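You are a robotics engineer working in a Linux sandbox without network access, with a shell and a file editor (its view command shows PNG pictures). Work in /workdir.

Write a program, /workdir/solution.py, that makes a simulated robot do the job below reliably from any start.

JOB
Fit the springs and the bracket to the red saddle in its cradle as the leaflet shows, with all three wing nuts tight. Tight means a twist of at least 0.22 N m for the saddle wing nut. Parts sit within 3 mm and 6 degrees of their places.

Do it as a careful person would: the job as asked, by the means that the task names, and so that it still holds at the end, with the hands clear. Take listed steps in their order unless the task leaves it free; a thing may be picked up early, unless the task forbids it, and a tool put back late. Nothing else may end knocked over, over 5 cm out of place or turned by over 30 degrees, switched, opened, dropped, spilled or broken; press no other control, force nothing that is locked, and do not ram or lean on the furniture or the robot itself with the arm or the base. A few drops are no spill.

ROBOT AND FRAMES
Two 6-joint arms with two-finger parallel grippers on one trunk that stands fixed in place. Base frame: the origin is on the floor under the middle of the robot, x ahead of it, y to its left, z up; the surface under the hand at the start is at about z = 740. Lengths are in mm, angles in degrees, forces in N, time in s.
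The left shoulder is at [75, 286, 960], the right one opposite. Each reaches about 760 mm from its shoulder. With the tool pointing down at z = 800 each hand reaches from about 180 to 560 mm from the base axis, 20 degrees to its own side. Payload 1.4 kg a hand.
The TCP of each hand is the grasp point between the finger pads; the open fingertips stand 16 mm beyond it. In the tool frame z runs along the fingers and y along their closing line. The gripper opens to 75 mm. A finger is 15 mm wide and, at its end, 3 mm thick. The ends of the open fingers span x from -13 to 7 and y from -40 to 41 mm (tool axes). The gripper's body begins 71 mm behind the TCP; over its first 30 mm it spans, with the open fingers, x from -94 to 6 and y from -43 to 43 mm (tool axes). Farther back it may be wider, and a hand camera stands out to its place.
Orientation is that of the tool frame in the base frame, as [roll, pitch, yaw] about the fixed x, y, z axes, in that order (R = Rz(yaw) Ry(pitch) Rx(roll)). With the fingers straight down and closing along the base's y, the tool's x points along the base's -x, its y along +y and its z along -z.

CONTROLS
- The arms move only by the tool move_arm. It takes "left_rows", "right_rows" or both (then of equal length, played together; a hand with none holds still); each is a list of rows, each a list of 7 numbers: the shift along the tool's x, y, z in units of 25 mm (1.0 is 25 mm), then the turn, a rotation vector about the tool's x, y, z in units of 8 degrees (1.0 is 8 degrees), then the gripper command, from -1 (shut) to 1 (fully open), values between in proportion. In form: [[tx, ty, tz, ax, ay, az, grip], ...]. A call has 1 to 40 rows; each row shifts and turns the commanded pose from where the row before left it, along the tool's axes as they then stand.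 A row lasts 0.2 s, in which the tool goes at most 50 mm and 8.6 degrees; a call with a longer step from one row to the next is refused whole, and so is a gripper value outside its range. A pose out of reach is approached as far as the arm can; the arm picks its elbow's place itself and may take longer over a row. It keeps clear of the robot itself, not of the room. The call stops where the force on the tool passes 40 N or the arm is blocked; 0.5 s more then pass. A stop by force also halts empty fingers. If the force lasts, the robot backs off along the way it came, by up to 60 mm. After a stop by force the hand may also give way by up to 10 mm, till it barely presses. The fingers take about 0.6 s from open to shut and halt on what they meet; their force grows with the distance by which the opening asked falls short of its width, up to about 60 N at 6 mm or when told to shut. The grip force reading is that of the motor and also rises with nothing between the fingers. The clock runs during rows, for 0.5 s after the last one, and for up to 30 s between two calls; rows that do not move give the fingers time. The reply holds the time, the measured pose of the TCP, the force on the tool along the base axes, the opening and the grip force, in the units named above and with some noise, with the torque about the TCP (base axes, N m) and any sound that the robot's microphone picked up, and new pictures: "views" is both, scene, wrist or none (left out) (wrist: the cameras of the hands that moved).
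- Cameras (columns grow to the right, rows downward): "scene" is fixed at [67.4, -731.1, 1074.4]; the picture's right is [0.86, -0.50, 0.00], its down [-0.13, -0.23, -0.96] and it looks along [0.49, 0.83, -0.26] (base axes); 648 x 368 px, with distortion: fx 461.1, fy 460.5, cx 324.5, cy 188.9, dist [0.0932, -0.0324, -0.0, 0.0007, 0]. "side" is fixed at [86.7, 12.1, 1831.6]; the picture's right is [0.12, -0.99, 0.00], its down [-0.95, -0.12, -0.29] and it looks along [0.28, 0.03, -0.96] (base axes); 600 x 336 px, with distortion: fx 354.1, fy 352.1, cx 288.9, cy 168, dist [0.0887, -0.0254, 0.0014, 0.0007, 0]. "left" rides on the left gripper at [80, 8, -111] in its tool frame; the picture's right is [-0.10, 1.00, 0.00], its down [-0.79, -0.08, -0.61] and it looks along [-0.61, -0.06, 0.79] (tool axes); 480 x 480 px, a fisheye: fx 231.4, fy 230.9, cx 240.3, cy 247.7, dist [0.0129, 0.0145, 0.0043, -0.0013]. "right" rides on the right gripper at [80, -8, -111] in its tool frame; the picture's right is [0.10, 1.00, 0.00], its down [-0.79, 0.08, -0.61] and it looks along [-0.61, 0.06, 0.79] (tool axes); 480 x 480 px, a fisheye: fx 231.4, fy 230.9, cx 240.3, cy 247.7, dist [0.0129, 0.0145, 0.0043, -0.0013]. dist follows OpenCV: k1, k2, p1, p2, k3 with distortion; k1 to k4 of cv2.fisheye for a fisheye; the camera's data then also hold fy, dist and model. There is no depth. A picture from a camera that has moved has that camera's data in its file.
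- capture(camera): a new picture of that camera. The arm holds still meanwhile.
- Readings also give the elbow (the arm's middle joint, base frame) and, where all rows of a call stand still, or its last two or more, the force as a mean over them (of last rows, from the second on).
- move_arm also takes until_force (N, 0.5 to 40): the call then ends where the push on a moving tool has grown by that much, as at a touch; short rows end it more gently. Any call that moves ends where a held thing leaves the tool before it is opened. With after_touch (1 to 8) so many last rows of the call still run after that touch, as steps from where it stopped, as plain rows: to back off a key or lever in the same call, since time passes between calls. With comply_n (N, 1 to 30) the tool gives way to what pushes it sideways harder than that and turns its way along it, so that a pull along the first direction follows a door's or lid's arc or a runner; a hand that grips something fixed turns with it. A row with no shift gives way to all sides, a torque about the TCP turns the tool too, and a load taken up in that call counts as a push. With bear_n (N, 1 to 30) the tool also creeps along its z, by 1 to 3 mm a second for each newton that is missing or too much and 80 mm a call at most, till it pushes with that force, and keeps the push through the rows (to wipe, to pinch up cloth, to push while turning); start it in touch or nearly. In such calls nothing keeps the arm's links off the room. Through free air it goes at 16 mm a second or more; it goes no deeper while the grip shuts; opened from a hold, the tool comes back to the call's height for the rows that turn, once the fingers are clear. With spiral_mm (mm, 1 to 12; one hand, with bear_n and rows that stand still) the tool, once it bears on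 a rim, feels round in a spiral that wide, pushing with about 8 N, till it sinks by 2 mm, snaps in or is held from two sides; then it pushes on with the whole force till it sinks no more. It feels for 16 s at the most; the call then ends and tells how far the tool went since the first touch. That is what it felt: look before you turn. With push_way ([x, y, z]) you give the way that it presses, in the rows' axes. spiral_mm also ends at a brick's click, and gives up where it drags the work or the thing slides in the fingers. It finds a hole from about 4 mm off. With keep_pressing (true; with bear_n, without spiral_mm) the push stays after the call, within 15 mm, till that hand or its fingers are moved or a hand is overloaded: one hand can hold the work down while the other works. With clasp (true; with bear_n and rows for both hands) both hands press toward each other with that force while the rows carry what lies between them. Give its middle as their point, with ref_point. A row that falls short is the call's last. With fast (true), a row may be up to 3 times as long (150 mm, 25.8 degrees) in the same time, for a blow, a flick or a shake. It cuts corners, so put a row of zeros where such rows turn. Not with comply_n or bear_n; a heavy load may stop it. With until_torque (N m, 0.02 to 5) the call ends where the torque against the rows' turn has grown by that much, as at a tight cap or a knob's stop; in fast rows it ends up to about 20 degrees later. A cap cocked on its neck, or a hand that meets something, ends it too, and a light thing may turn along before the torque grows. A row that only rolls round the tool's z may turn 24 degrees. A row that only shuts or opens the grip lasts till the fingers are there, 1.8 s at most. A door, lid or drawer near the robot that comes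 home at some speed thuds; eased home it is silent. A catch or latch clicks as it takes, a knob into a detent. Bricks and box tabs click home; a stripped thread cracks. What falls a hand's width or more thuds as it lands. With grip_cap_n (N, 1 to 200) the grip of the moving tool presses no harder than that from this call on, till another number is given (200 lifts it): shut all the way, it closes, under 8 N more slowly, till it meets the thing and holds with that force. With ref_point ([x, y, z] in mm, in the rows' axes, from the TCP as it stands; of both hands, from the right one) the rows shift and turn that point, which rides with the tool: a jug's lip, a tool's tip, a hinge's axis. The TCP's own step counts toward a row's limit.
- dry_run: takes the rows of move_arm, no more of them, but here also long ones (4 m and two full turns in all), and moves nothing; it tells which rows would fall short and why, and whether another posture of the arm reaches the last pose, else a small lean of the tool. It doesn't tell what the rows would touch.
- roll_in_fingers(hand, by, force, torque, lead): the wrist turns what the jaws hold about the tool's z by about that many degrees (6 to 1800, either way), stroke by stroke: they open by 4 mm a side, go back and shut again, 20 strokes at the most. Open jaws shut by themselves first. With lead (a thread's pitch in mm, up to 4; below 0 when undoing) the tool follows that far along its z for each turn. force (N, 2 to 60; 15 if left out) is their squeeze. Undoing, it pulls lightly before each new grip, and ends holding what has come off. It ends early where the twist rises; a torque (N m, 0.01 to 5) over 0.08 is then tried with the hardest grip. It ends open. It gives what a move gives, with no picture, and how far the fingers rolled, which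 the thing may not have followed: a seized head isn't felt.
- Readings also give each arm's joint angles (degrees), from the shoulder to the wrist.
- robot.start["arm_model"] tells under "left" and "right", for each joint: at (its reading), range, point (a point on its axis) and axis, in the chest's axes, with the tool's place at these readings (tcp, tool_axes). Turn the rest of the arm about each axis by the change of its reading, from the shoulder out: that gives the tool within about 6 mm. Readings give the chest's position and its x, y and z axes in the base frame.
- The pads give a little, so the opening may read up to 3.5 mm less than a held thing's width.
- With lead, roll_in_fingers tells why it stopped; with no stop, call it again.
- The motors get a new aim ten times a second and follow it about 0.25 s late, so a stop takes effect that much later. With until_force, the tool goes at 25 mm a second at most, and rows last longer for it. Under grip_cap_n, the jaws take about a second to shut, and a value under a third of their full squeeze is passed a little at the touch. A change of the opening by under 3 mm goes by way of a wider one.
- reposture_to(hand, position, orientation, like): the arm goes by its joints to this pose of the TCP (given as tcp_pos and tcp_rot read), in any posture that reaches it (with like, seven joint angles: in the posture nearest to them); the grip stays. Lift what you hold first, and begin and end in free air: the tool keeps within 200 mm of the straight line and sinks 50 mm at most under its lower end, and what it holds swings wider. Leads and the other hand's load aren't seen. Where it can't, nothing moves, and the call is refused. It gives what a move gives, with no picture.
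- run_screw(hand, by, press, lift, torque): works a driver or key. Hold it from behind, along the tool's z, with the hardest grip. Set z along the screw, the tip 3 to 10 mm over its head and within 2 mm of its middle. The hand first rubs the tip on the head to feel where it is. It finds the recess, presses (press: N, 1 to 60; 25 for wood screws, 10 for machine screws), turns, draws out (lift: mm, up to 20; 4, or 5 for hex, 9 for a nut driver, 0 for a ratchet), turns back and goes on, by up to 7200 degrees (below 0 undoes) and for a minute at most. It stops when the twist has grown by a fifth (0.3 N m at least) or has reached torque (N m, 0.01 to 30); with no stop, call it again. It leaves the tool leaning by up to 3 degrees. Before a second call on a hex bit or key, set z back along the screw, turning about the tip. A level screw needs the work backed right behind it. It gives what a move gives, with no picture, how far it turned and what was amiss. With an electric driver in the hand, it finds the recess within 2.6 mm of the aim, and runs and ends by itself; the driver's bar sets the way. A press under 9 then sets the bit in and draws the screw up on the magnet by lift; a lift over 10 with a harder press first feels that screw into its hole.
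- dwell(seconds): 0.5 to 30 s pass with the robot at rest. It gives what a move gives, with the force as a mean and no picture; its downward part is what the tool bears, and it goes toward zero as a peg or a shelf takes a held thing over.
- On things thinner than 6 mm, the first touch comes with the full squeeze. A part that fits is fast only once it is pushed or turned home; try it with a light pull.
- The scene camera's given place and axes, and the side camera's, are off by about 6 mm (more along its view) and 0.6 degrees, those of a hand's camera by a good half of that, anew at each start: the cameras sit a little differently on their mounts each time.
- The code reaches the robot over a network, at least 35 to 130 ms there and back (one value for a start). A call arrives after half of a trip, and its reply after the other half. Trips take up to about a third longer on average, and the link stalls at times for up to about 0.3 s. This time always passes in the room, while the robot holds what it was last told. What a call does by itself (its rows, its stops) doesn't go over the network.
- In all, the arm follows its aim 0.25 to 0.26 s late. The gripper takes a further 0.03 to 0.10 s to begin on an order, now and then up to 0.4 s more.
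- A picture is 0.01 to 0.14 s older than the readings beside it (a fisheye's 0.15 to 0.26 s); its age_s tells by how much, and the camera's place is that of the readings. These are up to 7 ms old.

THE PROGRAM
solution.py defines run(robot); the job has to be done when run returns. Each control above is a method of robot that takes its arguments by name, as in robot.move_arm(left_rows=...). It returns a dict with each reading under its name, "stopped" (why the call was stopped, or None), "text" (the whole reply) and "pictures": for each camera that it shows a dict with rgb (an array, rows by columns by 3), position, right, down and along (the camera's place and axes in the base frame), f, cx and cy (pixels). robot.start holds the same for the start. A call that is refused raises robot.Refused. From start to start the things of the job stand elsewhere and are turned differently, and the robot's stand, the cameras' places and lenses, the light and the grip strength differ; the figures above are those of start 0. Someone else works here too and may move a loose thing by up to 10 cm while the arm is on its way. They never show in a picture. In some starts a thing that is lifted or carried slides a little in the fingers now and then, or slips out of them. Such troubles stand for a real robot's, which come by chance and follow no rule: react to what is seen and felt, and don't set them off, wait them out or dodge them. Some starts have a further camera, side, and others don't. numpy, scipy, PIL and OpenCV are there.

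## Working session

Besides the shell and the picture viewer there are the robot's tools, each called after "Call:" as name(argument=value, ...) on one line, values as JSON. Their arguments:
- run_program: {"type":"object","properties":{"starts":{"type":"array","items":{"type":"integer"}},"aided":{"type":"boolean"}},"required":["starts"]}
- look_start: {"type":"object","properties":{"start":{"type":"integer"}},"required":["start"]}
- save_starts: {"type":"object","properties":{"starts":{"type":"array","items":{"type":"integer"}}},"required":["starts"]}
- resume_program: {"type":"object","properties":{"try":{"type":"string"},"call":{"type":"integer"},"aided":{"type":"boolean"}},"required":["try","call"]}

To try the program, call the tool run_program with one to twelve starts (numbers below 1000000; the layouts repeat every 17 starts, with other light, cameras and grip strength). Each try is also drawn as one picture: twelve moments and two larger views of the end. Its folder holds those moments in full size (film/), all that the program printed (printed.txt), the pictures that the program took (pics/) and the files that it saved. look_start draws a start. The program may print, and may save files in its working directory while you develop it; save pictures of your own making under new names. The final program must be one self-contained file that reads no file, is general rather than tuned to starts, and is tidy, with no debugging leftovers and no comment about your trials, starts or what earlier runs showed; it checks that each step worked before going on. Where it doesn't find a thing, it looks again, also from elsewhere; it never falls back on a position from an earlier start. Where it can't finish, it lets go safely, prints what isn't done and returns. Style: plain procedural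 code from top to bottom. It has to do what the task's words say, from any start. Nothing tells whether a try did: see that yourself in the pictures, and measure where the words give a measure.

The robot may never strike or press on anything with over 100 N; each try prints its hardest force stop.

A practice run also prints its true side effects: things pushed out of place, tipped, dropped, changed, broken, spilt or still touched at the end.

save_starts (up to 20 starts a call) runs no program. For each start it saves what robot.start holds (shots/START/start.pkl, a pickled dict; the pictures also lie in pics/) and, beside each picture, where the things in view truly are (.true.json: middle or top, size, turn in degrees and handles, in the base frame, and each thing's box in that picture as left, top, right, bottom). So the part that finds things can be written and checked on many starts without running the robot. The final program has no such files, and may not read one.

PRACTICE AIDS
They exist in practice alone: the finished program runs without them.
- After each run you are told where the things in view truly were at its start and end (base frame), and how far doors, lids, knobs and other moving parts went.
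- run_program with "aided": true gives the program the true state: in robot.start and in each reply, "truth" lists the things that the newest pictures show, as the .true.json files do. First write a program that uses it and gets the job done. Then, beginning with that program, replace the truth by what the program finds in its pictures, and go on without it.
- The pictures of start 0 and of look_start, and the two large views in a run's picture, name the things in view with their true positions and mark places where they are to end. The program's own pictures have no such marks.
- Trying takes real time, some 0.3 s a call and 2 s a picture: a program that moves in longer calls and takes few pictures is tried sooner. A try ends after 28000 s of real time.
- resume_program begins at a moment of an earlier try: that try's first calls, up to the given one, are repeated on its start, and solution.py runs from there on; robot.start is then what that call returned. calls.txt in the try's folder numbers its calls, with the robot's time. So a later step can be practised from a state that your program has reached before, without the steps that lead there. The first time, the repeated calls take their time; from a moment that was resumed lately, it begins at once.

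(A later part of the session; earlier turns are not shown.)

```bash
cd /workdir && cat src/45*.py src/70*.py src/80*.py
```

```text
# ---------------------------------------------------------------- finding parts in pictures

# Each kind's map of evidence, and how much a wood-like look counts against it: steel mirrors the wood.
LOOKS = {"pad": (0, 0.4), "cup": (1, 0.3), "spring": (2, 0.8), "spacer": (2, 0.15), "washer": (2, 1.0),
         "nut": (2, 0.12), "block": (2, 0.15), "bracket": (3, 1.0), "any": (3, 1.0)}
PATCH_STEP = 1.5


def evidence(picture):
    """Maps that are positive where the picture shows something black, brass, steel or any of these,
    negative where it shows the wood or the saddle, and zero where the background is unknown."""
    if "evidence" not in picture:
        size = picture["open"].shape
        pixels = np.stack(np.meshgrid(np.arange(1.5, size[1], 4), np.arange(1.5, size[0], 4)), axis=-1)
        ground = height_at(on_level(picture, pixels, TABLE_TOP + 5))
        tall = cv2.dilate(bench["heights"], np.ones((11, 11)))
        for z in np.arange(TABLE_TOP, picture["camera"][0][2], 25):
            ground[height_at(on_level(picture, pixels, z), tall) > max(z, RIM_TOP + 2)] = 0
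        ground = cv2.resize(ground, size[::-1], interpolation=cv2.INTER_NEAREST)
        known = cv2.erode(picture["open"] * (ground > 0), np.ones((5, 5))) > 0
        light = cv2.dilate(ground, np.ones((15, 15))) > TABLE_TOP
        shades = np.log(picture["smooth"] / np.float32(255 * 128) + 0.04)
        warmth, green = shades @ np.float32([1, 0, -1]), shades @ np.float32([-0.7, 1, -0.3])
        maps = np.zeros((*size, 4), np.float32)
        for region in (known & light, known & ~light):
            wood = region & (ground < PAN_TOP) & (green > -0.15)
            if wood.sum() > 500:
                greener = green[region] - np.median(green[wood])
                odd = np.maximum(1 - warmth[region] / np.median(warmth[wood]), 0) / 0.25 + greener / 0.04 - 1.3
                black = (np.median(shades[wood, 1]) - shades[region, 1] - 0.45) / 0.15
                brass = (greener - 0.075) / 0.025
                looks = np.c_[np.maximum(black, -0.3), brass, np.minimum(-brass, np.maximum(-black, 0.4)), odd]
                maps[region] = np.minimum(looks, odd[:, None])
        picture["evidence"] = np.int16(100 * np.clip(maps, -1, 1))
    return picture["evidence"]


def likeness(picture, kind, points):
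    value = sample(evidence(picture), project(picture, points))[..., LOOKS[kind][0]] / np.float32(100)
    return np.maximum(value, LOOKS[kind][1] * value)


def silhouette(picture, part):
    mask = np.zeros_like(picture["open"])
    pixels = np.int32(np.clip(project(picture, apply(part["pose"], skin(part["kind"], 0.8))) + 0.5, 0, len(mask) - 1))
    mask[pixels[:, 1], pixels[:, 0]] = 1
    return cv2.morphologyEx(mask, cv2.MORPH_CLOSE, np.ones((3, 3)))


def explain(pictures, part):
    """Take a known part out of the pictures' evidence."""
    for picture in pictures:
        maps, covered = evidence(picture), cv2.dilate(silhouette(picture, part), np.ones((5, 5))) > 0
        maps[covered & (maps[..., 3] > 0)] = 0


def best_views(pictures, place, count=6):
    """The nearest pictures that show the place, from as many sides as can be."""
    ring = place + 20 * circle(12)
    sights = np.array([place - picture["camera"][0] for picture in pictures])
    shown = np.array([(likeness(picture, "any", ring) != 0).mean() for picture in pictures])
    merit, chosen = (shown > 0.3) * shown / np.linalg.norm(sights, axis=1), []
    while len(chosen) < count and merit.max() > 0:
        chosen.append(merit.argmax())
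        merit *= np.minimum(1, 0.6 + angle(sights, sights[chosen[-1]]) / 50)
        merit[chosen[-1]] = 0
    return [pictures[i] for i in chosen]


@cache
def attitudes(kind):
    """The orientations in which a loose part may lie, the upright ones first."""
    found = []
    for tilt in np.arange(0, {"block": 1, "pad": 181, "cup": 181, "nut": 181}.get(kind, 91), 22.5):
        for heading in np.linspace(0, 360, int(15.5 * np.sin(np.radians(tilt))) + 1, endpoint=False):
            found += [rot(heading * UP) @ rot([0, tilt, 0]) @ rot(spin * UP)
                      for spin in range(0, 180, 180 if kind != "nut" else 30 if tilt else 15)]
    return np.array(found)


@cache
def filling(kind):
    """Points all through a part, a little short of its surface."""
    points = np.moveaxis(np.mgrid[-21:21.1:1.2, -21:21.1:1.2, 1:height_of(kind):1.3], 0, 3).reshape(-1, 3)
    return points[solid(kind, points[:, None] + 0.35 * np.vstack([np.eye(3), -np.eye(3)])).all(1)]


def resting_heights(bodies, spots):
    """How high the middle of each body lies when it is lowered onto the bench at each spot."""
    ground = height_at(spots.mean(0) + level_grid([-64, -64], [65, 65], 0), bench["ground"])
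    if np.ptp(ground) == 0:
        return np.tile(ground.max() - bodies[..., 2].min(1), (len(spots), 1))
    cells = np.int32(np.round(bodies[..., :2])) @ [129, 1]
    return np.array([(ground.ravel()[cells + start] - bodies[..., 2]).max(1)
                     for start in np.int32(np.round(spots - spots.mean(0))[:, :2] + 64) @ [129, 1]])


def match_shape(kind, place, views, turns, reach):
    """For each spot within reach of the place and each orientation: where the part's middle would
    rest, and the area of its silhouette that looks like it."""
    centre = UP * height_of(kind) / 2
    flat = level_grid(place[:2] - reach, place[:2] + reach + 1, 0, 2.0).reshape(-1, 3)
    heights = resting_heights((skin(kind, 5) - centre) @ np.swapaxes(turns, 1, 2), flat)
    spots = np.float32(flat[:, None] + (heights[..., None] if reach else place[2]) * UP)
    bodies = np.float32(filling(kind) - centre) @ np.float32(np.swapaxes(turns, 1, 2))
    half, origin = int(np.linalg.norm(bodies[0], axis=1).max() * 1.15 / PATCH_STEP) + 1, spots.mean((0, 1), float)
    gain = 0.0
    for view in views:
        sight = origin - view["camera"][0]
        axes = swing(UP, sight)

        def cells(offsets, limit):
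            u, v, depth = np.moveaxis(offsets @ np.float32(axes / [PATCH_STEP, PATCH_STEP, np.linalg.norm(sight)]), 2, 0)
            row, column = (np.int32(np.clip(w / (1 + depth), -limit, limit) + (limit + 0.5)) for w in (u, v))
            return row * (2 * limit + 1) + column

        side = PATCH_STEP * (half + reach)
        patch = likeness(view, kind, origin + level_grid([-side] * 2, [side + 1] * 2, 0, PATCH_STEP) @ axes.T)
        shapes = np.zeros((len(turns), (2 * half + 1) ** 2), np.float32)
        np.put_along_axis(shapes, cells(bodies, half), 1, axis=1)
        windows = np.lib.stride_tricks.sliding_window_view(patch, (2 * half + 1,) * 2).reshape(-1, shapes.shape[1])
        gain = gain + np.take_along_axis(windows @ shapes.T, cells(spots - np.float32(origin), reach), axis=0)
    return spots, gain * PATCH_STEP ** 2 / len(views)


def tilt_of(part):
    tilt = angle(part["pose"][1][:, 2], UP)
    return min(tilt, 180 - tilt) if part["kind"] in TWO_WAY else tilt


def toppled(kind, pose, floor):
    """The pose in which the part comes to rest on a level floor."""
    if angle(pose[1][:, 2], UP) < 30:
        return np.r_[pose[0][:2], floor], swing(pose[1][:, 2], UP) @ pose[1]
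    centre, turn = UP * height_of(kind) / 2, pose[1]
    body = skin(kind, 3) - centre
    for step in np.repeat([4, 2, 1], [12, 3, 3]):
        turn = max([turn] + [rot(step * way) @ turn for way in circle(12)], key=lambda t: (body @ t[2]).min())
    return np.r_[apply(pose, centre)[:2], floor - (body @ turn[2]).min()] - turn @ centre, turn


def refine(kind, pose, views, floor=None):
    """The part fitted to the edges in the pictures: at rest on a level floor, or else leaning on a step."""
    spread = [3, 3, 1.5, 10, 10, 10]
    if floor:
        pose, spread = toppled(kind, pose, floor), [3, 3, 1e-3, 1e-3, 1e-3, 10]
    pose, support = fit_pose(partial(part_outline, kind), pose, views, spread, [5, 4, 3, 2, 1.5])
    if kind in TWO_WAY and pose[1][2, 2] < 0:
        pose = compose(pose, (height_of(kind) * UP, rot([180, 0, 0])))
    return {"kind": kind, "pose": pose, "support": support}


def likely_area(part, views):
    return match_shape(part["kind"], middle(part), views, part["pose"][1][None], 0)[1].item()


def prior(part):
    """How likely a part is to lie like this: it has to rest on the bench, and most stand upright."""
    body = apply(part["pose"], skin(part["kind"], 3))
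    gaps = body[:, 2] - height_at(body)
    feet = np.float32(body[gaps < 2.5, :2])
    if len(feet) < 3 or cv2.pointPolygonTest(cv2.convexHull(feet), middle(part)[:2], True) < -2:
        return 0.7
    return np.interp(tilt_of(part), [0.1, 1, 125, 150], [1.2, 1, 1, 0.8]) * (0.6 if part["kind"] == "block" else 1)


def roughness(part, views):
    """How much the brightness varies along a tube: a spring's coils show, the spacer is smooth."""
    lines = apply(part["pose"], (9 * circle(16))[:, None] + np.arange(4, 37, 1.5)[:, None] * UP)
    shades = [np.log(colours(view, project(view, lines))[..., 2] + 0.1) for view in views]
    return np.median(np.abs(np.diff(shades, 2, axis=2)))


def identify(place, kinds, pictures):
    """The part, of one of these kinds, that the pictures show near the place, or None."""
    views, guesses, found = best_views(pictures, place), [], []
    for kind in kinds if len(views) > 1 else ():
        turns = attitudes(kind)
        spots, gain = match_shape(kind, place, views, turns, 14)
        upright = turns[:, 2, 2] > 0.999
        for spot, turn in {np.unravel_index(choice.argmax(), gain.shape) for choice in (gain, gain * upright)}:
            pose = spots[spot, turn] - turns[turn][:, 2] * height_of(kind) / 2, turns[turn]
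            guesses.append((gain[spot, turn] * (0.7 if kind == "block" else 1 + 0.2 * upright[turn]), kind, pose))
    guesses.sort(key=lambda guess: -guess[0])
    for gain, kind, pose in guesses[:5]:
        if gain > max(50, 0.7 * guesses[0][0]):
            body = apply(pose, skin(kind, 3))
            ground = height_at(body, bench["ground"])
            floors = [ground[(body[:, 2] - ground).argmin()]]
            if np.ptp(height_at(body[body[:, 2] < ground + 12, None] + 2 * circle(4))) > 1:
                floors.append(None)
            found += [refine(kind, pose, views, floor) for floor in floors]
    for part in found:
        part["area"] = likely_area(part, views)
        part["merit"] = part["area"] * (0.3 + part["support"]) * prior(part)
        DBG.append((place, part))
    best = max(found, key=lambda part: part["merit"], default=None)
    if best is None or best["support"] < 0.17 or best["area"] < 30:
        return None
    return dict(best, rough=roughness(best, views))


def find_bracket(pictures):
    grid = level_grid(bench["frame"][0][:2] - 280, bench["frame"][0][:2] + [300, 600], TABLE_TOP + PLATE_THICKNESS, 4.0)
    votes, seen = 0.0, 0.05
    for picture in pictures:
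        odd = likeness(picture, "bracket", grid)
        weight = (200 / np.linalg.norm(grid - picture["camera"][0], axis=2)) ** 4
        votes, seen = votes + weight * odd, seen + weight * (odd != 0)
    pose = place_shape(PLATE, votes / seen, grid, 0.55)
    if pose is None:
        return None
    part = refine("bracket", pose, best_views(pictures, pose[0] + TABLE_TOP * UP, 3), TABLE_TOP)
    return dict(part, merit=part["support"]) if part["support"] > 0.25 else None


def find_parts(pictures, kinds):
    """All the parts of these kinds that the pictures show and that are not known yet."""
    for part in parts:
        explain(pictures, part)
    flat = apply(bench["frame"], level_grid([TABLE_FRONT, -620], [TABLE_BACK, 440], 0, 3.0))
    flat[..., 2] = height_at(flat)
    layers = np.array([flat + z * UP for z in (3, 12, 38)])
    untried, found = np.tile((flat[..., 2] > 0) & (flat[..., 2] <= PAN_TOP), (3, 1, 1)), []
    while untried.any():
        places, votes, seen = layers[untried], 0.0, 0.3
        for picture in pictures:
            odd = likeness(picture, "any", places)
            weight = 200 / np.linalg.norm(places - picture["camera"][0], axis=1)
            votes, seen = votes + weight ** 2 * odd, seen + weight ** 2 * (odd != 0)
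        filled = np.zeros(untried.shape, np.float32)
        filled[untried] = np.maximum(votes / seen, 0) * (seen > 1)
        untried &= filled > 0
        mass = cv2.GaussianBlur(np.moveaxis(filled, 0, 2), (0, 0), 2.5)
        if mass.max() < 0.12:
            break
        row, column, layer = np.unravel_index(mass.argmax(), mass.shape)
        place = layers[layer, row, column]
        part = identify(place, kinds, pictures)
        DBG.append((place, mass.max()))
        untried &= np.linalg.norm(layers - place, axis=3) > 12
        if part:
            found.append(part)
            explain(pictures, part)
    return found
DBG = []


# ---------------------------------------------------------------- looking round
# Postures of the left arm that look down from high up; the right arm mirrors them.
HIGH_VIEWS = np.array([[-50.0, 20, 85, 60, 0, 0], [-55, 27, 80, 62, -20, 60], [-15, 25, 78, 55, 20, -60],
                       [-10, 10, 95, 60, 0, 0]])
# Closer views, as (x and y in the saddle's frame, distance, tilt, lean to the side, roll).
CLOSE_VIEWS = {"right": [(-90, -450, 190, 0, 0, 0), (40, -470, 200, 10, 15, -50), (200, -400, 190, 20, 0, 0),
                         (220, -290, 190, 20, -10, 35), (60, -300, 170, 10, 0, 0), (0, -330, 190, 0, 20, 70),
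                         (-110, -300, 170, 0, -15, -60), (-120, -160, 180, 10, 0, 0), (30, -190, 190, 20, -10, -30),
                         (0, -60, 220, 25, 10, 30)],
               "left": [(0, 330, 230, 0, 0, 0), (20, 300, 230, 15, -15, -60), (0, 80, 200, 0, 15, 60),
                        (40, 60, 190, 20, 0, 0), (-120, 40, 190, 0, -10, -40), (0, -60, 200, 5, -20, -60),
                        (-120, -130, 180, 0, 0, 0), (10, -150, 190, 20, 10, 40), (-70, -280, 190, 15, 0, 0),
                        (50, -280, 200, 25, -10, -25)]}


def view_posture(hand, target, distance, tilt, side=0, roll=0):
    """The posture nearest to the wished view of the target, or None."""
    heading = np.degrees(np.arctan2(*(target - BASE[hand])[1::-1]))
    sight = rot([0, -15, 0]) @ UP
    costs, poses = [], []
    for more in range(-10, 51, 5):
        for share in (1, 0.5, 0):
            axes = rot(heading * UP) @ rot([side * share, 0, 0]) @ pointing(0, tilt + more, roll * share)
            for farther in range(0, 200, 15):
                costs.append(abs(more) / 10 + farther / 30 + 3 * (1 - share))
                poses.append((target - axes @ (MOUNT[hand][0] + sight * (distance + farther)), axes))
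    poses = stack(poses)
    free = (joint_room(hand, poses) > 5) & (np.minimum(*clearance(poses, FULL_OPENING)) > 22)
    free &= inverse(hand, shifted(poses, -arms[hand]["error"][24:]))[:, 2] > STRETCHED_ELBOW - 5
    best = np.where(free, costs, np.inf).argmin()
    return posture(hand, (poses[0][best], poses[1][best])) if free.any() else None


def look_at(robot, hand, target, *view):
    """A list with the picture of the target from this view, empty if the arm can't take it."""
    goal = view_posture(hand, target, *view)
    if goal is None or not travel(robot, hand, goal, FULL_OPENING):
        return []
    return [take_picture(robot, hand)]


def studs_outline(eye, studs=range(3)):
    """The edges of the studs' ends, as far as no part hides them."""
    outline = []
    for stud in studs:
        top = np.r_[STUDS[stud], STUD_TOP]
        points, tangents, outward, channel = part_outline("stud", eye - top)[0]
        bare = points[:, 2] + STUD_TOP > bench["stacks"][stud]
        outline.append((points[bare] + top, tangents[bare], outward[bare], channel))
    return outline


def place_bench(pictures):
    rough = find_saddle(pictures)
    if rough:
        pose, _ = fit_pose(saddle_outline, rough, pictures, [20, 20, 5, 1e-3, 1e-3, 5], [8, 4, 2, 1.5])
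        bench["saddle"] = pose[0] * [1, 1, 0], pose[1]
        bench["frame"] = pose[0] * [1, 1, 0], np.eye(3)
    return rough


def close_views(robot):
    return [picture for hand, views in CLOSE_VIEWS.items() for x, y, *view in views
            for picture in look_at(robot, hand, apply(bench["frame"], [x, y, TABLE_TOP]), *view)]


def survey(robot):
    """Look at the bench from many sides, calibrate the arms and find the saddle. Returns the pictures."""
    pictures = []
    for hand, other, mirror in (("left", "right", 1), ("right", "left", [-1, 1, 1, 1, -1, -1])):
        play(robot, other, paced(other, [arms[other]["aim"], PARKED[other]]))
        for goal in HIGH_VIEWS * mirror:
            play(robot, hand, paced(hand, [arms[hand]["aim"], goal]))
            pictures.append(take_picture(robot, hand))
    map_bench()
    if not place_bench(calibrate(pictures, match_features(pictures), (10, 5, 2, 1))):
        return None
    map_obstacles()
    y = np.arange(MAP_LOW[1], MAP_HIGH[1])
    bench["near"] = bench["wide"] = np.maximum(bench["wide"], np.where((y < -430) | (y > 170), 815, 793))
    pictures += close_views(robot)
    matches = match_features(pictures)
    place_bench(calibrate(pictures, matches, (10, 5, 2, 1)))
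    pictures = calibrate(pictures, matches, (3, 1.5, 0.7, 0.4, 0.4), height_at)
    if not place_bench(pictures):
        return None
    near = [p for p in pictures if np.linalg.norm(p["camera"][0] - bench["frame"][0] - STUD_TOP * UP) < 330]
    bench["saddle"], _ = fit_pose(studs_outline, bench["saddle"], near, [3, 3, 1e-3, 1e-3, 1e-3, 1], [4, 3, 2, 1.5])
    map_obstacles()
    return pictures


# ---------------------------------------------------------------- taking a part

def hidden_by(picture, part):
    """The picture without what this part covers."""
    return dict(picture, open=picture["open"] & ~cv2.dilate(silhouette(picture, part), np.ones((3, 3))))


def held_pose(hand):
    return compose(tool_pose(hand), arms[hand]["held"]["grip"])


def holding(hand, pose):
    """The tool's pose when the held part is at this one."""
    return compose(pose, invert(arms[hand]["held"]["grip"]))


def see_held(hand, picture):
    """Measure how the part sits in the fingers. Returns the share of its outline that shows."""
    held = arms[hand]["held"]
    closing = picture["tool"][1][:, 1]
    axes = np.c_[unit(np.cross(closing, UP)), closing, UP]
    pose, support = fit_pose(partial(part_outline, held["kind"]), compose(picture["tool"], held["grip"]), [picture],
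                             [3, 1, 0.5, 1, 2, 2], [6, 4, 2, 1.5], axes=axes)
    grip = compose(invert(picture["tool"]), pose)
    log('  held', held['kind'], 'w', arms[hand]['width'], 'sup', support, grip[0] - held['grip'][0], rotvec(grip[1] @ held['grip'][1].T))
    held["grip"] = grip
    return support


def take(robot, part, grip):
    hand, tool = grip["hand"], grip["tool"]
    if not travel(robot, hand, posture(hand, shifted(tool, (HOVER + 8) * UP)), grip["opening"]):
        return False
    for height in (14, 7):
        picture = take_picture(robot, hand)
        pose, support = fit_pose(partial(part_outline, part["kind"]), part["pose"], [picture],
                                 [3, 3, 1e-3, 1e-3, 1e-3, 1e-3], [6, 4, 2, 1.5])
        log('take', part['kind'], pose[0] - part['pose'][0], support)
        tool, part["pose"] = shifted(tool, pose[0] - part["pose"][0]), pose
        settle(robot, hand, shifted(tool, height * UP), height / 5)
    glide(robot, hand, shifted(tool, -3 * grip["touch"] * UP), 20)
    if grip["touch"]:
        play(robot, hand, [arms[hand]["aim"] + leaning(hand, arms[hand]["q"], -2 * UP)])
    rise = (tool_pose(hand)[0][2] - tool[0][2]) * grip["touch"]
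    log('  down', local(tool, tool_pose(hand)[0]), 'rise', rise, arms[hand]['force'])
    relax(robot, hand, -1.5 * grip["touch"] * UP)
    width = set_fingers(robot, hand, 0)
    log('  shut', width, grip['width'], local(tool, tool_pose(hand)[0]), arms[hand]['force'])
    hold = compose(invert(tool_pose(hand)), shifted(part["pose"], rise * UP))
    arms[hand]["held"] = {"kind": part["kind"], "grip": (hold[0] * [1, 0, 1], hold[1])}
    glide(robot, hand, shifted(tool, HOVER * UP))
    see_held(hand, take_picture(robot, hand))
    return arms[hand]["width"] > grip["width"] - 5


def see_saddle(hand, picture, studs):
    """Find the saddle anew, as this hand sees it from here, and most exactly at these studs."""
    held = arms[hand]["held"]
    if held:
        picture = hidden_by(picture, {"kind": held["kind"], "pose": compose(picture["tool"], held["grip"])})
    lift = -STUD_TOP * UP

    def outline(rim, studs, eye):
        return [(points + lift, *rest) for points, *rest in saddle_outline(eye - lift)[:rim] + studs_outline(eye - lift, studs)]

    before = bench["saddle"]
    pose = bench["saddle"][0] * [1, 1, 0] - lift, bench["saddle"][1]
    pose, support = fit_pose(partial(outline, 1, range(3)), pose, [picture], [3, 3, 2, 1e-3, 1e-3, 1], [6, 4, 2, 1.5])
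    log('  saddle', pose[0] + lift - before[0], rotvec(pose[1])[2], support)
    before = pose
    pose, support = fit_pose(partial(outline, 0, studs), pose, [picture], [0.7, 0.7, 0.7, 1e-3, 1e-3, 0.1], [3, 2, 1.5])
    log('  stud', pose[0] - before[0], support)
    bench["saddle"] = shifted(pose, lift)
    return support
```

```bash
cd /workdir && cat src/50*.py src/60*.py
```

```text
# ---------------------------------------------------------------- moving an arm
# "aim" is the commanded posture. A moving joint trails it by FRICTION degrees; a joint that is
# held back pushes with STIFFNESS N m for each further degree.

FRICTION = np.array([0.3, 0.55, 0.38, 0.33, 0.33, 0.33])
STIFFNESS = np.radians([80.0, 80, 80, 10, 10, 10])
PARKED = {"left": np.array([35.0, -10, 95, 75, 0, 0]), "right": np.array([-35.0, -10, 95, 75, 0, 0])}
STRETCHED_ELBOW = 45.0


def take_readings(reply):
    for hand in HANDS:
        axes = Rotation.from_euler("xyz", reply[hand + "_tcp_rot"], degrees=True).as_matrix()
        arms[hand].update(q=inverse(hand, (np.array(reply[hand + "_tcp_pos"]), axes)),
                          angles=list(reply[hand + "_joint angles"]), width=reply[hand + "_gripper_width"],
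                          force=np.array(reply[hand + "_wrist_force"]), torque=np.array(reply[hand + "_wrist_torque"]))


def joints(hand):
    arm = arms[hand]
    return arm["q"] - arm["error"][12:18] * arm["slack"]


def tool_pose(hand, q=None):
    return true_tool(hand, joints(hand) if q is None else q, 0, arms[hand]["error"])


def posture(hand, pose):
    """The joint angles that truly put the tool at this pose."""
    error = arms[hand]["error"]
    q = inverse(hand, shifted(pose, -error[24:])) - error[:6]
    return q - error[6:12] * gravity_torque(hand, q - error[6:12] * gravity_torque(hand, q))


def joint_room(hand, poses):
    """How many degrees the joints are from their limits, for a pose or a stack of them."""
    error = arms[hand]["error"]
    q = inverse(hand, shifted(poses, -error[24:])) - error[:6]
    return np.minimum(q - JOINT_LOW, JOINT_HIGH - q).min(-1)


def reset_aim(robot, hand):
    """Command the pose where the arm stands, so that its aim is known again."""
    arm = arms[hand]
    arm["aim"] = np.clip(arm["q"], JOINT_LOW, JOINT_HIGH)
    position, axes = forward(hand, arm["aim"])
    try:
        take_readings(robot.reposture_to(hand=hand, position=position.tolist(), like=arm["angles"],
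                                         orientation=Rotation.from_matrix(axes).as_euler("xyz", degrees=True).tolist()))
    except robot.Refused:
        arm["aim"] = arm["q"]


def track_slack(arm, start, aims):
    """Follow each motor through its backlash, on its way from start to where it is read now."""
    motors = [start]
    for aim in aims:
        motors.append(np.clip(motors[-1], aim - FRICTION / 2, aim + FRICTION / 2))
    steps = np.diff(motors, axis=0)
    shares = np.abs(steps) + 1e-6
    for step in steps + (arm["q"] - motors[-1]) * shares / shares.sum(0):
        arm["slack"] = np.clip(arm["slack"] + step / np.maximum(arm["error"][12:18], 0.02), -1, 1)


def play(robot, hand, path, opening=None, **options):
    """Command the postures of the path, one row each, with more rows where a step is too long."""
    arm = arms[hand]
    arm["opening"] = arm["opening"] if opening is None else opening
    grip = float(np.clip(2 * arm["opening"] / FULL_OPENING - 1, -1, 1))
    rows, aims, pose, todo = [], [arm["aim"]], forward(hand, arm["aim"]), list(path)
    while todo:
        following = forward(hand, todo[0])
        shift, turn = local(pose, following[0]), rotvec(pose[1].T @ following[1])
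        pieces = int(max(np.linalg.norm(shift) / 49, np.linalg.norm(turn) / 8.5)) + 1
        if pieces > 1:
            todo[:1] = np.linspace(aims[-1], todo[0], pieces + 1)[1:]
            continue
        rows.append([float(v) for v in (*shift / 25, *turn / 8, grip)])
        aims.append(todo.pop(0))
        pose = following
    for first in range(0, len(rows), 40):
        start = arm["q"]
        reply = robot.move_arm(**{hand + "_rows": rows[first:first + 40]}, **options)
        take_readings(reply)
        if reply["stopped"] or "out of reach" in reply["text"]:
            reset_aim(robot, hand)
            return False
        track_slack(arm, start, aims[first + 1:first + 41])
        arm["aim"] = aims[min(first + 40, len(rows))]
    return True


def set_fingers(robot, hand, opening, **options):
    play(robot, hand, [arms[hand]["aim"]] * 2, opening, **options)
    return arms[hand]["width"]


def jacobian(hand, q):
    """How far the TCP goes for one radian of each joint."""
    (tcp, _), points, axes = chain(hand, q)
    return np.cross(axes, tcp - points)


def leaning(hand, q, force):
    """How far the joints' aims have to lead for the tool to push with this force."""
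    return jacobian(hand, q) @ force / 1000 / STIFFNESS


def follow(robot, hand, poses, push=np.zeros(3), opening=None, **options):
    """Take the tool through the poses, one row each, with each joint's aim leading by its friction.
    push is the force for the tool to exert, throughout or at each pose."""
    trailing, path = joints(hand), []
    for pose, force in zip(poses, np.broadcast_to(push, (len(poses), 3))):
        q = posture(hand, pose)
        trailing = np.clip(trailing, q - 0.3, q + 0.3)
        path.append(q + FRICTION * np.tanh((q - trailing) / 0.12) + leaning(hand, q, force))
    return play(robot, hand, np.clip(path, JOINT_LOW - 2, JOINT_HIGH + 2), opening, **options)


def straight(start, goal, speed):
    """Poses along a straight line, slowing down toward its end."""
    shift, turn = goal[0] - start[0], rotvec(goal[1] @ start[1].T)
    count = int(max(np.linalg.norm(shift), 2 * np.linalg.norm(turn)) / (0.13 * speed)) + 2
    return [(start[0] + t * shift, rot(t * turn) @ start[1]) for t in np.sin(np.linspace(0, np.pi / 2, count + 1)[1:])]


def glide(robot, hand, goal, speed=50.0, **options):
    return follow(robot, hand, straight(tool_pose(hand), goal, speed), **options)


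def settle(robot, hand, goal, within=1.0):
    """Glide to the pose, then take out what is left of the level error with the three big joints."""
    arm = arms[hand]
    glide(robot, hand, goal, 40)
    for _ in range(3):
        miss = goal[0] - tool_pose(hand)[0]
        log('    settle', miss, arm['q'][2])
        if np.linalg.norm(miss[:2]) < within:
            break
        slopes = np.radians(jacobian(hand, arm["q"])[:3]) * [1, 1, 0.3]
        step = np.r_[np.linalg.solve(slopes @ slopes.T + 0.3 * np.eye(3), slopes @ (miss * [1, 1, 0.3])), 0, 0, 0]
        way, lead = np.sign(step) * (np.abs(step) > 0.06), arm["aim"] - arm["q"]
        play(robot, hand, [arm["q"] + np.where(way, 0.8 * step + way * np.maximum(way * lead, 0.8 * FRICTION), lead / 2)])


def relax(robot, hand, push=np.zeros(3), opening=None):
    """Stay in place, and push with no more than this force."""
    return play(robot, hand, [arms[hand]["q"] + leaning(hand, arms[hand]["q"], push)], opening)


def take_picture(robot, hand):
    arm = arms[hand]
    if arm["q"][2] < STRETCHED_ELBOW:
        take_readings(robot.dwell(seconds=1))
    shot = robot.capture(camera=hand)["pictures"][hand]
    return make_picture(hand, shot, arm["q"], arm["slack"], arm["width"])


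@cache
def tool_points(width):
    """Points on the ends of the fingers, and points on the rest of the hand and its camera."""
    heights, front, back, thick = np.array(FINGER_SECTIONS[::-1]).T

    def fingers(levels, spacing):
        return [(x, side * (width / 2 + y), z) for z in levels for side in (-1, 1)
                for rear in [np.interp(z, heights, back)] for y in (0, np.interp(z, heights, thick))
                for x in np.linspace(rear, np.interp(z, heights, front), int((6 - rear) / spacing) + 2)]

    body = [(x, y, z) for x in np.linspace(-94, 8, 6) for y in np.linspace(-50, 50, 6) for z in (-68, -100)]
    camera = [(80 + 19 * np.sin(a), y, -111 + 19 * np.cos(a)) for a in np.arange(-1.2, 3, 0.6) for y in (-18, 0, 18)]
    bar = [(x, y, -125) for x in (20, 40, 60) for y in (-15, 15)]
    return np.array(fingers((TIP, 12, 7, 1, -6, -14), 5)), np.array(fingers((-28, -44, -60), 18) + body + camera + bar)


def clearance(poses, width, load=None):
    """For a stack of tool poses: the least height of the fingers' ends and the load over the things
    on the bench, and that of the rest of the hand."""
    ends, rest = tool_points(width)
    gaps = []
    for points, heights in ((ends if load is None else np.vstack([ends, load]), "near"), (rest, "wide")):
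        places = poses[0][:, None] + points @ np.swapaxes(poses[1], 1, 2)
        gaps.append((places[..., 2] - height_at(places, bench[heights])).min(1))
    return gaps


def stack(poses):
    return np.array([pose[0] for pose in poses]), np.array([pose[1] for pose in poses])


def raised(hand, q, by):
    """The posture with the hand lifted from the shoulder by about so much."""
    points = chain(hand, q)[1]
    lift = np.degrees(by / np.linalg.norm(points[3] - points[1]))
    return np.clip(q + lift * np.array([0, -1, 0, 0.8, 0, 0]), JOINT_LOW, JOINT_HIGH)


def route(hand, goal, width):
    """The corners of the lowest path to the posture that stays well clear of the things on the bench."""
    start, held = arms[hand]["aim"], arms[hand]["held"]
    ends, rest = tool_points(width)
    points = np.vstack([ends[::3], rest] + ([apply(held["grip"], skin(held["kind"], 8))] if held else []))

    def gaps(a, b):
        path = np.linspace(a, b, int(np.abs(b - a).max() / 1.5) + 2)
        places = np.array([apply(tool_pose(hand, q), points) for q in path])
        return (places[..., 2] - height_at(places, bench["wide"])).min(1)

    lifts = (0, 25, 50, 80, 120, 170)
    ways_out = [[raised(hand, q, by) for by in lifts] for q in (start, goal)]
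    dips = [[min(gap.min() - min(gap[0] - 2, 12), 0) for gap in map(partial(gaps, ways[0]), ways)] for ways in ways_out]
    best = None
    for first, second in sorted(np.ndindex(len(lifts), len(lifts)), key=sum):
        corners = [start, ways_out[0][first], ways_out[1][second], goal]
        margin = min(12 + np.abs(goal - start).max(), 32)
        spare = min(gaps(*corners[1:3]).min() - margin, 0) + dips[0][first] + dips[1][second]
        if best is None or spare > best[0] + 1:
            best = spare, corners
        if spare >= 0:
            break
    return best[1]


def paced(hand, corners):
    """Rows that speed up and slow down smoothly from each corner to the next."""
    path = []
    for a, b in zip(corners, corners[1:]):
        length = max(np.abs(b - a).max() / 5.5, np.linalg.norm(forward(hand, b)[0] - forward(hand, a)[0]) / 35)
        length *= np.interp(min(a[2], b[2]), [JOINT_LOW[2], STRETCHED_ELBOW], [2.5, 1])
        if length > 0.01:
            steps = np.minimum(np.hanning(int(length) + 4)[1:-1], 0.6)
            path += list(a + np.outer(np.cumsum(steps) / steps.sum(), b - a))
    return path + [corners[-1]] * 2


def travel(robot, hand, goal, opening=None):
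    """Go to a posture through free air, after the other arm has made room."""
    other = HANDS[hand == "left"]
    if np.abs(arms[other]["aim"] - PARKED[other]).max() > 3:
        play(robot, other, paced(other, route(other, PARKED[other], arms[other]["width"])))
    corners = route(hand, goal, max(arms[hand]["width"], opening or 0))
    return play(robot, hand, paced(hand, corners), opening)


# ---------------------------------------------------------------- planning grips and placings
# A hold is a part's pose in the frame of the tool.

# The band of each part that the fingers take, as (radius, z from, z to).
BANDS = {"pad": (16, 0, 7), "spring": (14, 18, 40), "spacer": (13, 21, 43), "cup": (15.5, 7, 10),
         "bracket": (11.2, 46, 74), "washer": (11, 0, 2), "nut": (8.5, 1, 11)}
# The height of each part's underside when it is fitted, and the tilt from which it falls back upright.
SEATS = {"pad": 758, "spring": 765, "spacer": 765, "cup": 798, "bracket": 808, "washer": 812, "nut": 814}
STEADY = {"pad": 40, "spring": 12, "spacer": 12, "cup": 20, "bracket": 4, "washer": 50, "nut": 26}
TILTS = np.arange(-55, 76, 2.5)
HOVER = 30.0
NOSE = 2
NUT_START = 70


def stud_top(stud):
    return apply(bench["saddle"], [*STUDS[stud], STUD_TOP])


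def reach_to(hand, places):
    return np.linalg.norm((places - BASE[hand])[..., :2], axis=-1)


def nearest_hand(place):
    return min(HANDS, key=lambda hand: reach_to(hand, place))


def pinches(kind, closing):
    """The ways to pinch a part along about this line of its own frame: the line that the part
    offers, half its width there, and points midway between the places that the fingers meet."""
    radius, low, high = BANDS[kind]
    across, height = unit(closing * [1, 1, 0]), height_of(kind)
    band, wing = (np.outer(np.linspace(*span, 5), UP) for span in ((low, high), (13, 22)))
    found = [(across, radius, band)] if kind != "nut" or abs(across[0]) < 0.2 else []
    if kind in ("spring", "spacer"):
        found.append((UP, height / 2, (radius - 2) * circle(8) + height / 2 * UP))
    if kind == "nut":
        found += [(np.eye(3)[0], WING[:, 0].max(), wing)]
        found += [(np.eye(3)[1], WING_THICKNESS / 2, wing[-1:] + [x, 0, 0]) for x in (-16, 16)]
    return [(line * np.sign(line @ closing), half, points) for line, half, points in found if abs(line @ closing) > 0.91]


def depth_in_fingers(poses, points):
    """For a stack of tool poses: how far inside the finger's face the best of the points lies."""
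    x, _, z = np.moveaxis((points - poses[0][:, None]) @ poses[1], 2, 0)
    _, front, back, _ = FINGER_SECTIONS[0]
    return np.minimum(np.minimum(TIP - z, front - x), 0.77 * (x - back) + 0.64 * (TIP - z)).max(1)


def ease(hand, poses, rise):
    """A score of how easily the arm takes these poses and rises from them; below 0 it cannot."""
    room = np.minimum(joint_room(hand, poses), joint_room(hand, shifted(poses, rise * UP)))
    return np.minimum(room - 1, 0.5 + 0.1 * np.minimum(room, 25))


def fingers_at(place, yaw, tilts):
    """A stack of tool poses with the fingers closing level and their lowest point at the place."""
    axes = rot(yaw * UP) @ np.array([pointing(0, tilt) for tilt in tilts])
    tips = np.c_[5.6 * np.clip(tilts / 40, -1.15, 1), 0 * tilts, 0 * tilts + TIP]
    return place - (axes @ tips[..., None])[..., 0], axes


def grips(part, hand):
    """The ways to take the part, best first, and of those that give the same hold only the best."""
    kind, pose, found = part["kind"], part["pose"], {}
    for yaw in np.arange(0, 360, 5.0) + np.degrees(np.arctan2(pose[1][1, 0], pose[1][0, 0])):
        ahead, closing, _ = rot(yaw * UP).T
        for line, half, points in pinches(kind, closing @ pose[1]):
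            line, points = pose[1] @ line, apply(pose, points)
            centre, skew = points.mean(0), angle(line, closing)
            opening = round(2 * half + 14 + 0.4 * skew)
            aligned = turned(pose, rotvec(swing(line, closing)), centre)
            shallow = points[:, 2].max() - centre[2] - 5
            for way, offset in enumerate((-9 * UP, shallow * UP, 3 * ahead - 9 * UP, -3 * ahead - 9 * UP)):
                poses = fingers_at(centre + offset, yaw, TILTS)
                if joint_room(hand, poses).max() < 0:
                    continue
                ends, rest = clearance(poses, opening)
                lift = np.maximum(np.where(ends < 2, -ends, 0), 4 - rest)
                poses = shifted(poses, np.outer(lift, UP))
                depth = np.minimum(*(depth_in_fingers(poses, points + side * half * line) for side in (-1, 1)))
                easy = ease(hand, poses, HOVER + 5)
                score = (np.minimum(depth, 5.5) + easy + 0.1 * np.minimum(rest + lift, 20)
                         - 0.04 * np.abs(TILTS - 5) - 0.2 * skew - 0.5 * (way > 0))
                for i in np.flatnonzero((depth > 1.2) & (easy > 0)):
                    tool = poses[0][i], poses[1][i]
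                    hold = compose(invert(tool), aligned)
                    key = (*np.round(hold[0] / 3), *np.round(hold[1][:, 0 if kind == "bracket" else 2] * 30), half, i)
                    if key not in found or score[i] > found[key]["score"]:
                        found[key] = {"hand": hand, "tool": tool, "hold": hold, "opening": opening, "width": 2 * half,
                                      "touch": ends[i] + lift[i] < 0.1, "score": score[i]}
    return sorted(found.values(), key=lambda grip: -grip["score"])


def threading(kind, hold):
    """How a held part is tipped to catch a stud: its hole, its low side and the angle, in its own frame."""
    if kind == "bracket":
        return np.r_[STUDS[NOSE] - POST, 0], np.array([0.0, -1, 0]), 10.0
    toward_wrist = local(hold, -TOOL) + 8 * hold[1][0]
    low = unit(np.cross(UP, hold[1][1]))
    return np.zeros(3), low * np.sign(low @ toward_wrist), 17.0 * (kind in ("pad", "cup", "washer"))


def tipped(pose, hole, low, by):
    return turned(pose, by * pose[1] @ np.cross(UP, low), apply(pose, hole))


def fitting(hand, kind, hold, opening, stud):
    """The score of the best way to fit a part that is held so, and the part's pose on the stud's top."""
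    if kind == "bracket":
        tops = stack([compose(bench["saddle"], (np.r_[POST, STUD_TOP], np.eye(3)))])
    else:
        tops = stack([(stud_top(stud), rot(yaw * UP)) for yaw in range(0, 360, 10)])
    top = np.zeros(3), np.eye(3)
    moves = [top, tipped(top, *threading(kind, hold)), shifted(top, (max(SEATS[kind], 765) - STUD_TOP) * UP)]
    if kind == "nut":
        moves = [(top[0], rot(-share * NUT_START * UP)) for share in (0, 0.5, 1)]
    score = np.inf
    for move in moves:
        tool = compose(move, invert(hold))
        poses = tops[0] + tops[1] @ tool[0], tops[1] @ tool[1]
        easy, (ends, rest) = ease(hand, poses, 22), clearance(poses, opening)
        score = np.minimum(score, np.where((easy > 0) & (ends > -3) & (rest > 3), easy + 0.1 * np.minimum(rest, 20), -np.inf))
        if score.max() < 0:
            break
    best = score.argmax()
    return score[best] - 0.08 * angle(hold[1][:, 2], [-0.1, 0, -1]), (tops[0][best], tops[1][best])


def free_spots(kind, hands):
    """(score, place) of some level, open places on the bench that are handy for one of these hands."""
    grid = apply(bench["frame"], level_grid([TABLE_FRONT - 10, -500], [TABLE_BACK, 440], 0, 4.0))
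    grid[..., 2] = height_at(grid, bench["near"])
    size, room = 125 if kind == "bracket" else 22, np.full(grid.shape[:2], -np.inf)
    for level in (TABLE_TOP, BOARD_TOP):
        flat, clear = (4 * cv2.distanceTransform(np.uint8(np.abs(grid[..., 2] - level) < step), cv2.DIST_L2, 5)
                       for step in (1, 13))
        room = np.where(flat > size, 0.1 * np.minimum(flat - size, 14) + 0.05 * np.minimum(clear, 70), room)
    spots = []
    for hand in hands:
        score = room - np.maximum(np.abs(reach_to(hand, grid) - 400) - 70, 0) / 25
        for _ in range(4):
            best = np.unravel_index(score.argmax(), score.shape)
            if np.isfinite(score[best]):
                spots.append((room[best] - max(abs(reach_to(hands[0], grid[best]) - 400) - 70, 0) / 25, grid[best]))
                score[np.linalg.norm(grid - grid[best], axis=2) < 45] = -np.inf
    return spots


def releases(kind, hold, opening):
    """(score, tilt of the tool, height of the part's middle) of the best ways to set a held part down."""
    ups = np.array([pointing(0, tilt)[2] for tilt in TILTS])
    centre = apply(hold, height_of(kind) / 2 * UP)
    body, ends, rest = (((centre - points) @ ups.T).max(0) for points in (apply(hold, skin(kind, 5)), *tool_points(opening)))
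    height = np.max([body, ends - 1, rest + 4], axis=0)
    tilt = angle(ups, hold[1][:, 2])
    tilt = np.minimum(tilt, 180 - tilt) if kind in TWO_WAY else tilt
    score = -np.where(tilt < STEADY[kind], 5 * tilt / STEADY[kind], 12 + 0.1 * tilt + 0.5 * body) - 0.7 * (height - body)
    score[height - body > 9] = -np.inf
    return [(score[i], TILTS[i], height[i]) for i in np.argsort(-score)[:2] if np.isfinite(score[i])]


def setting_down(hand, kind, hold, opening, release, spots):
    """The score of the best of the spots for this release, and the tool's pose there."""
    score, tilt, height = release
    axes = np.tile([pointing(yaw, tilt) for yaw in range(0, 360, 15)], (len(spots), 1, 1))
    merit, places = (np.repeat(values, 24, axis=0) for values in zip(*spots))
    poses = places + height * UP - axes @ apply(hold, height_of(kind) / 2 * UP), axes
    easy, (ends, rest) = ease(hand, poses, HOVER + 15), clearance(poses, opening)
    if kind == "bracket":
        merit = merit - angle(axes @ hold[1][:, 0], bench["saddle"][1][:, 0]) / 20
    merit = np.where((easy > 0) & (ends > -2) & (rest > 3), merit + easy + 0.1 * np.minimum(rest, 20), -np.inf)
    return score + merit.max(), (poses[0][merit.argmax()], axes[merit.argmax()])


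def staging(kind, ways, stud):
    """Of these grips, the best for standing the part up within easy reach: (score, grip, tool's pose)."""
    spots = {hand: free_spots(kind, (nearest_hand(stud_top(stud)), hand)) for hand in {grip["hand"] for grip in ways}}
    pairs = [(grip, release) for grip in ways if spots[grip["hand"]]
             for release in releases(kind, grip["hold"], grip["opening"])]
    best = -np.inf, None, None
    for grip, release in sorted(pairs, key=lambda pair: -pair[0]["score"] - pair[1][0])[:150]:
        if grip["score"] + release[0] + 9 > best[0]:
            score, pose = setting_down(grip["hand"], kind, grip["hold"], grip["opening"], release, spots[grip["hand"]])
            best = max(best, (score + grip["score"], grip, pose), key=lambda plan: plan[0])
    return best


def stands_level(part):
    feet = apply(part["pose"], min(BANDS[part["kind"]][0], 13) * circle(12))
    return tilt_of(part) < 1 and np.abs(height_at(feet) - feet[:, 2]).max() < 2


def plan_for(part, stud):
    """(score, grip, whether the part can go straight on the stud); no grip if the fingers can't take it."""
    kind = part["kind"]
    map_obstacles(part["pose"][0])
    ways = sorted((grip for hand in HANDS for grip in grips(part, hand)), key=lambda grip: -grip["score"])
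    score, grip, _ = staging(kind, ways, stud)
    best = score - (50 if part.get("staged") else 8.5), grip, False
    map_obstacles(stud_top(stud))
    for grip in ways if stands_level(part) else ():
        if grip["score"] + 5 > best[0] and grip["width"] == 2 * BANDS[kind][0]:
            score = grip["score"] + fitting(grip["hand"], kind, grip["hold"], grip["opening"], stud)[0]
            best = max(best, (score, grip, True), key=lambda plan: plan[0])
    map_obstacles()
    return best
```

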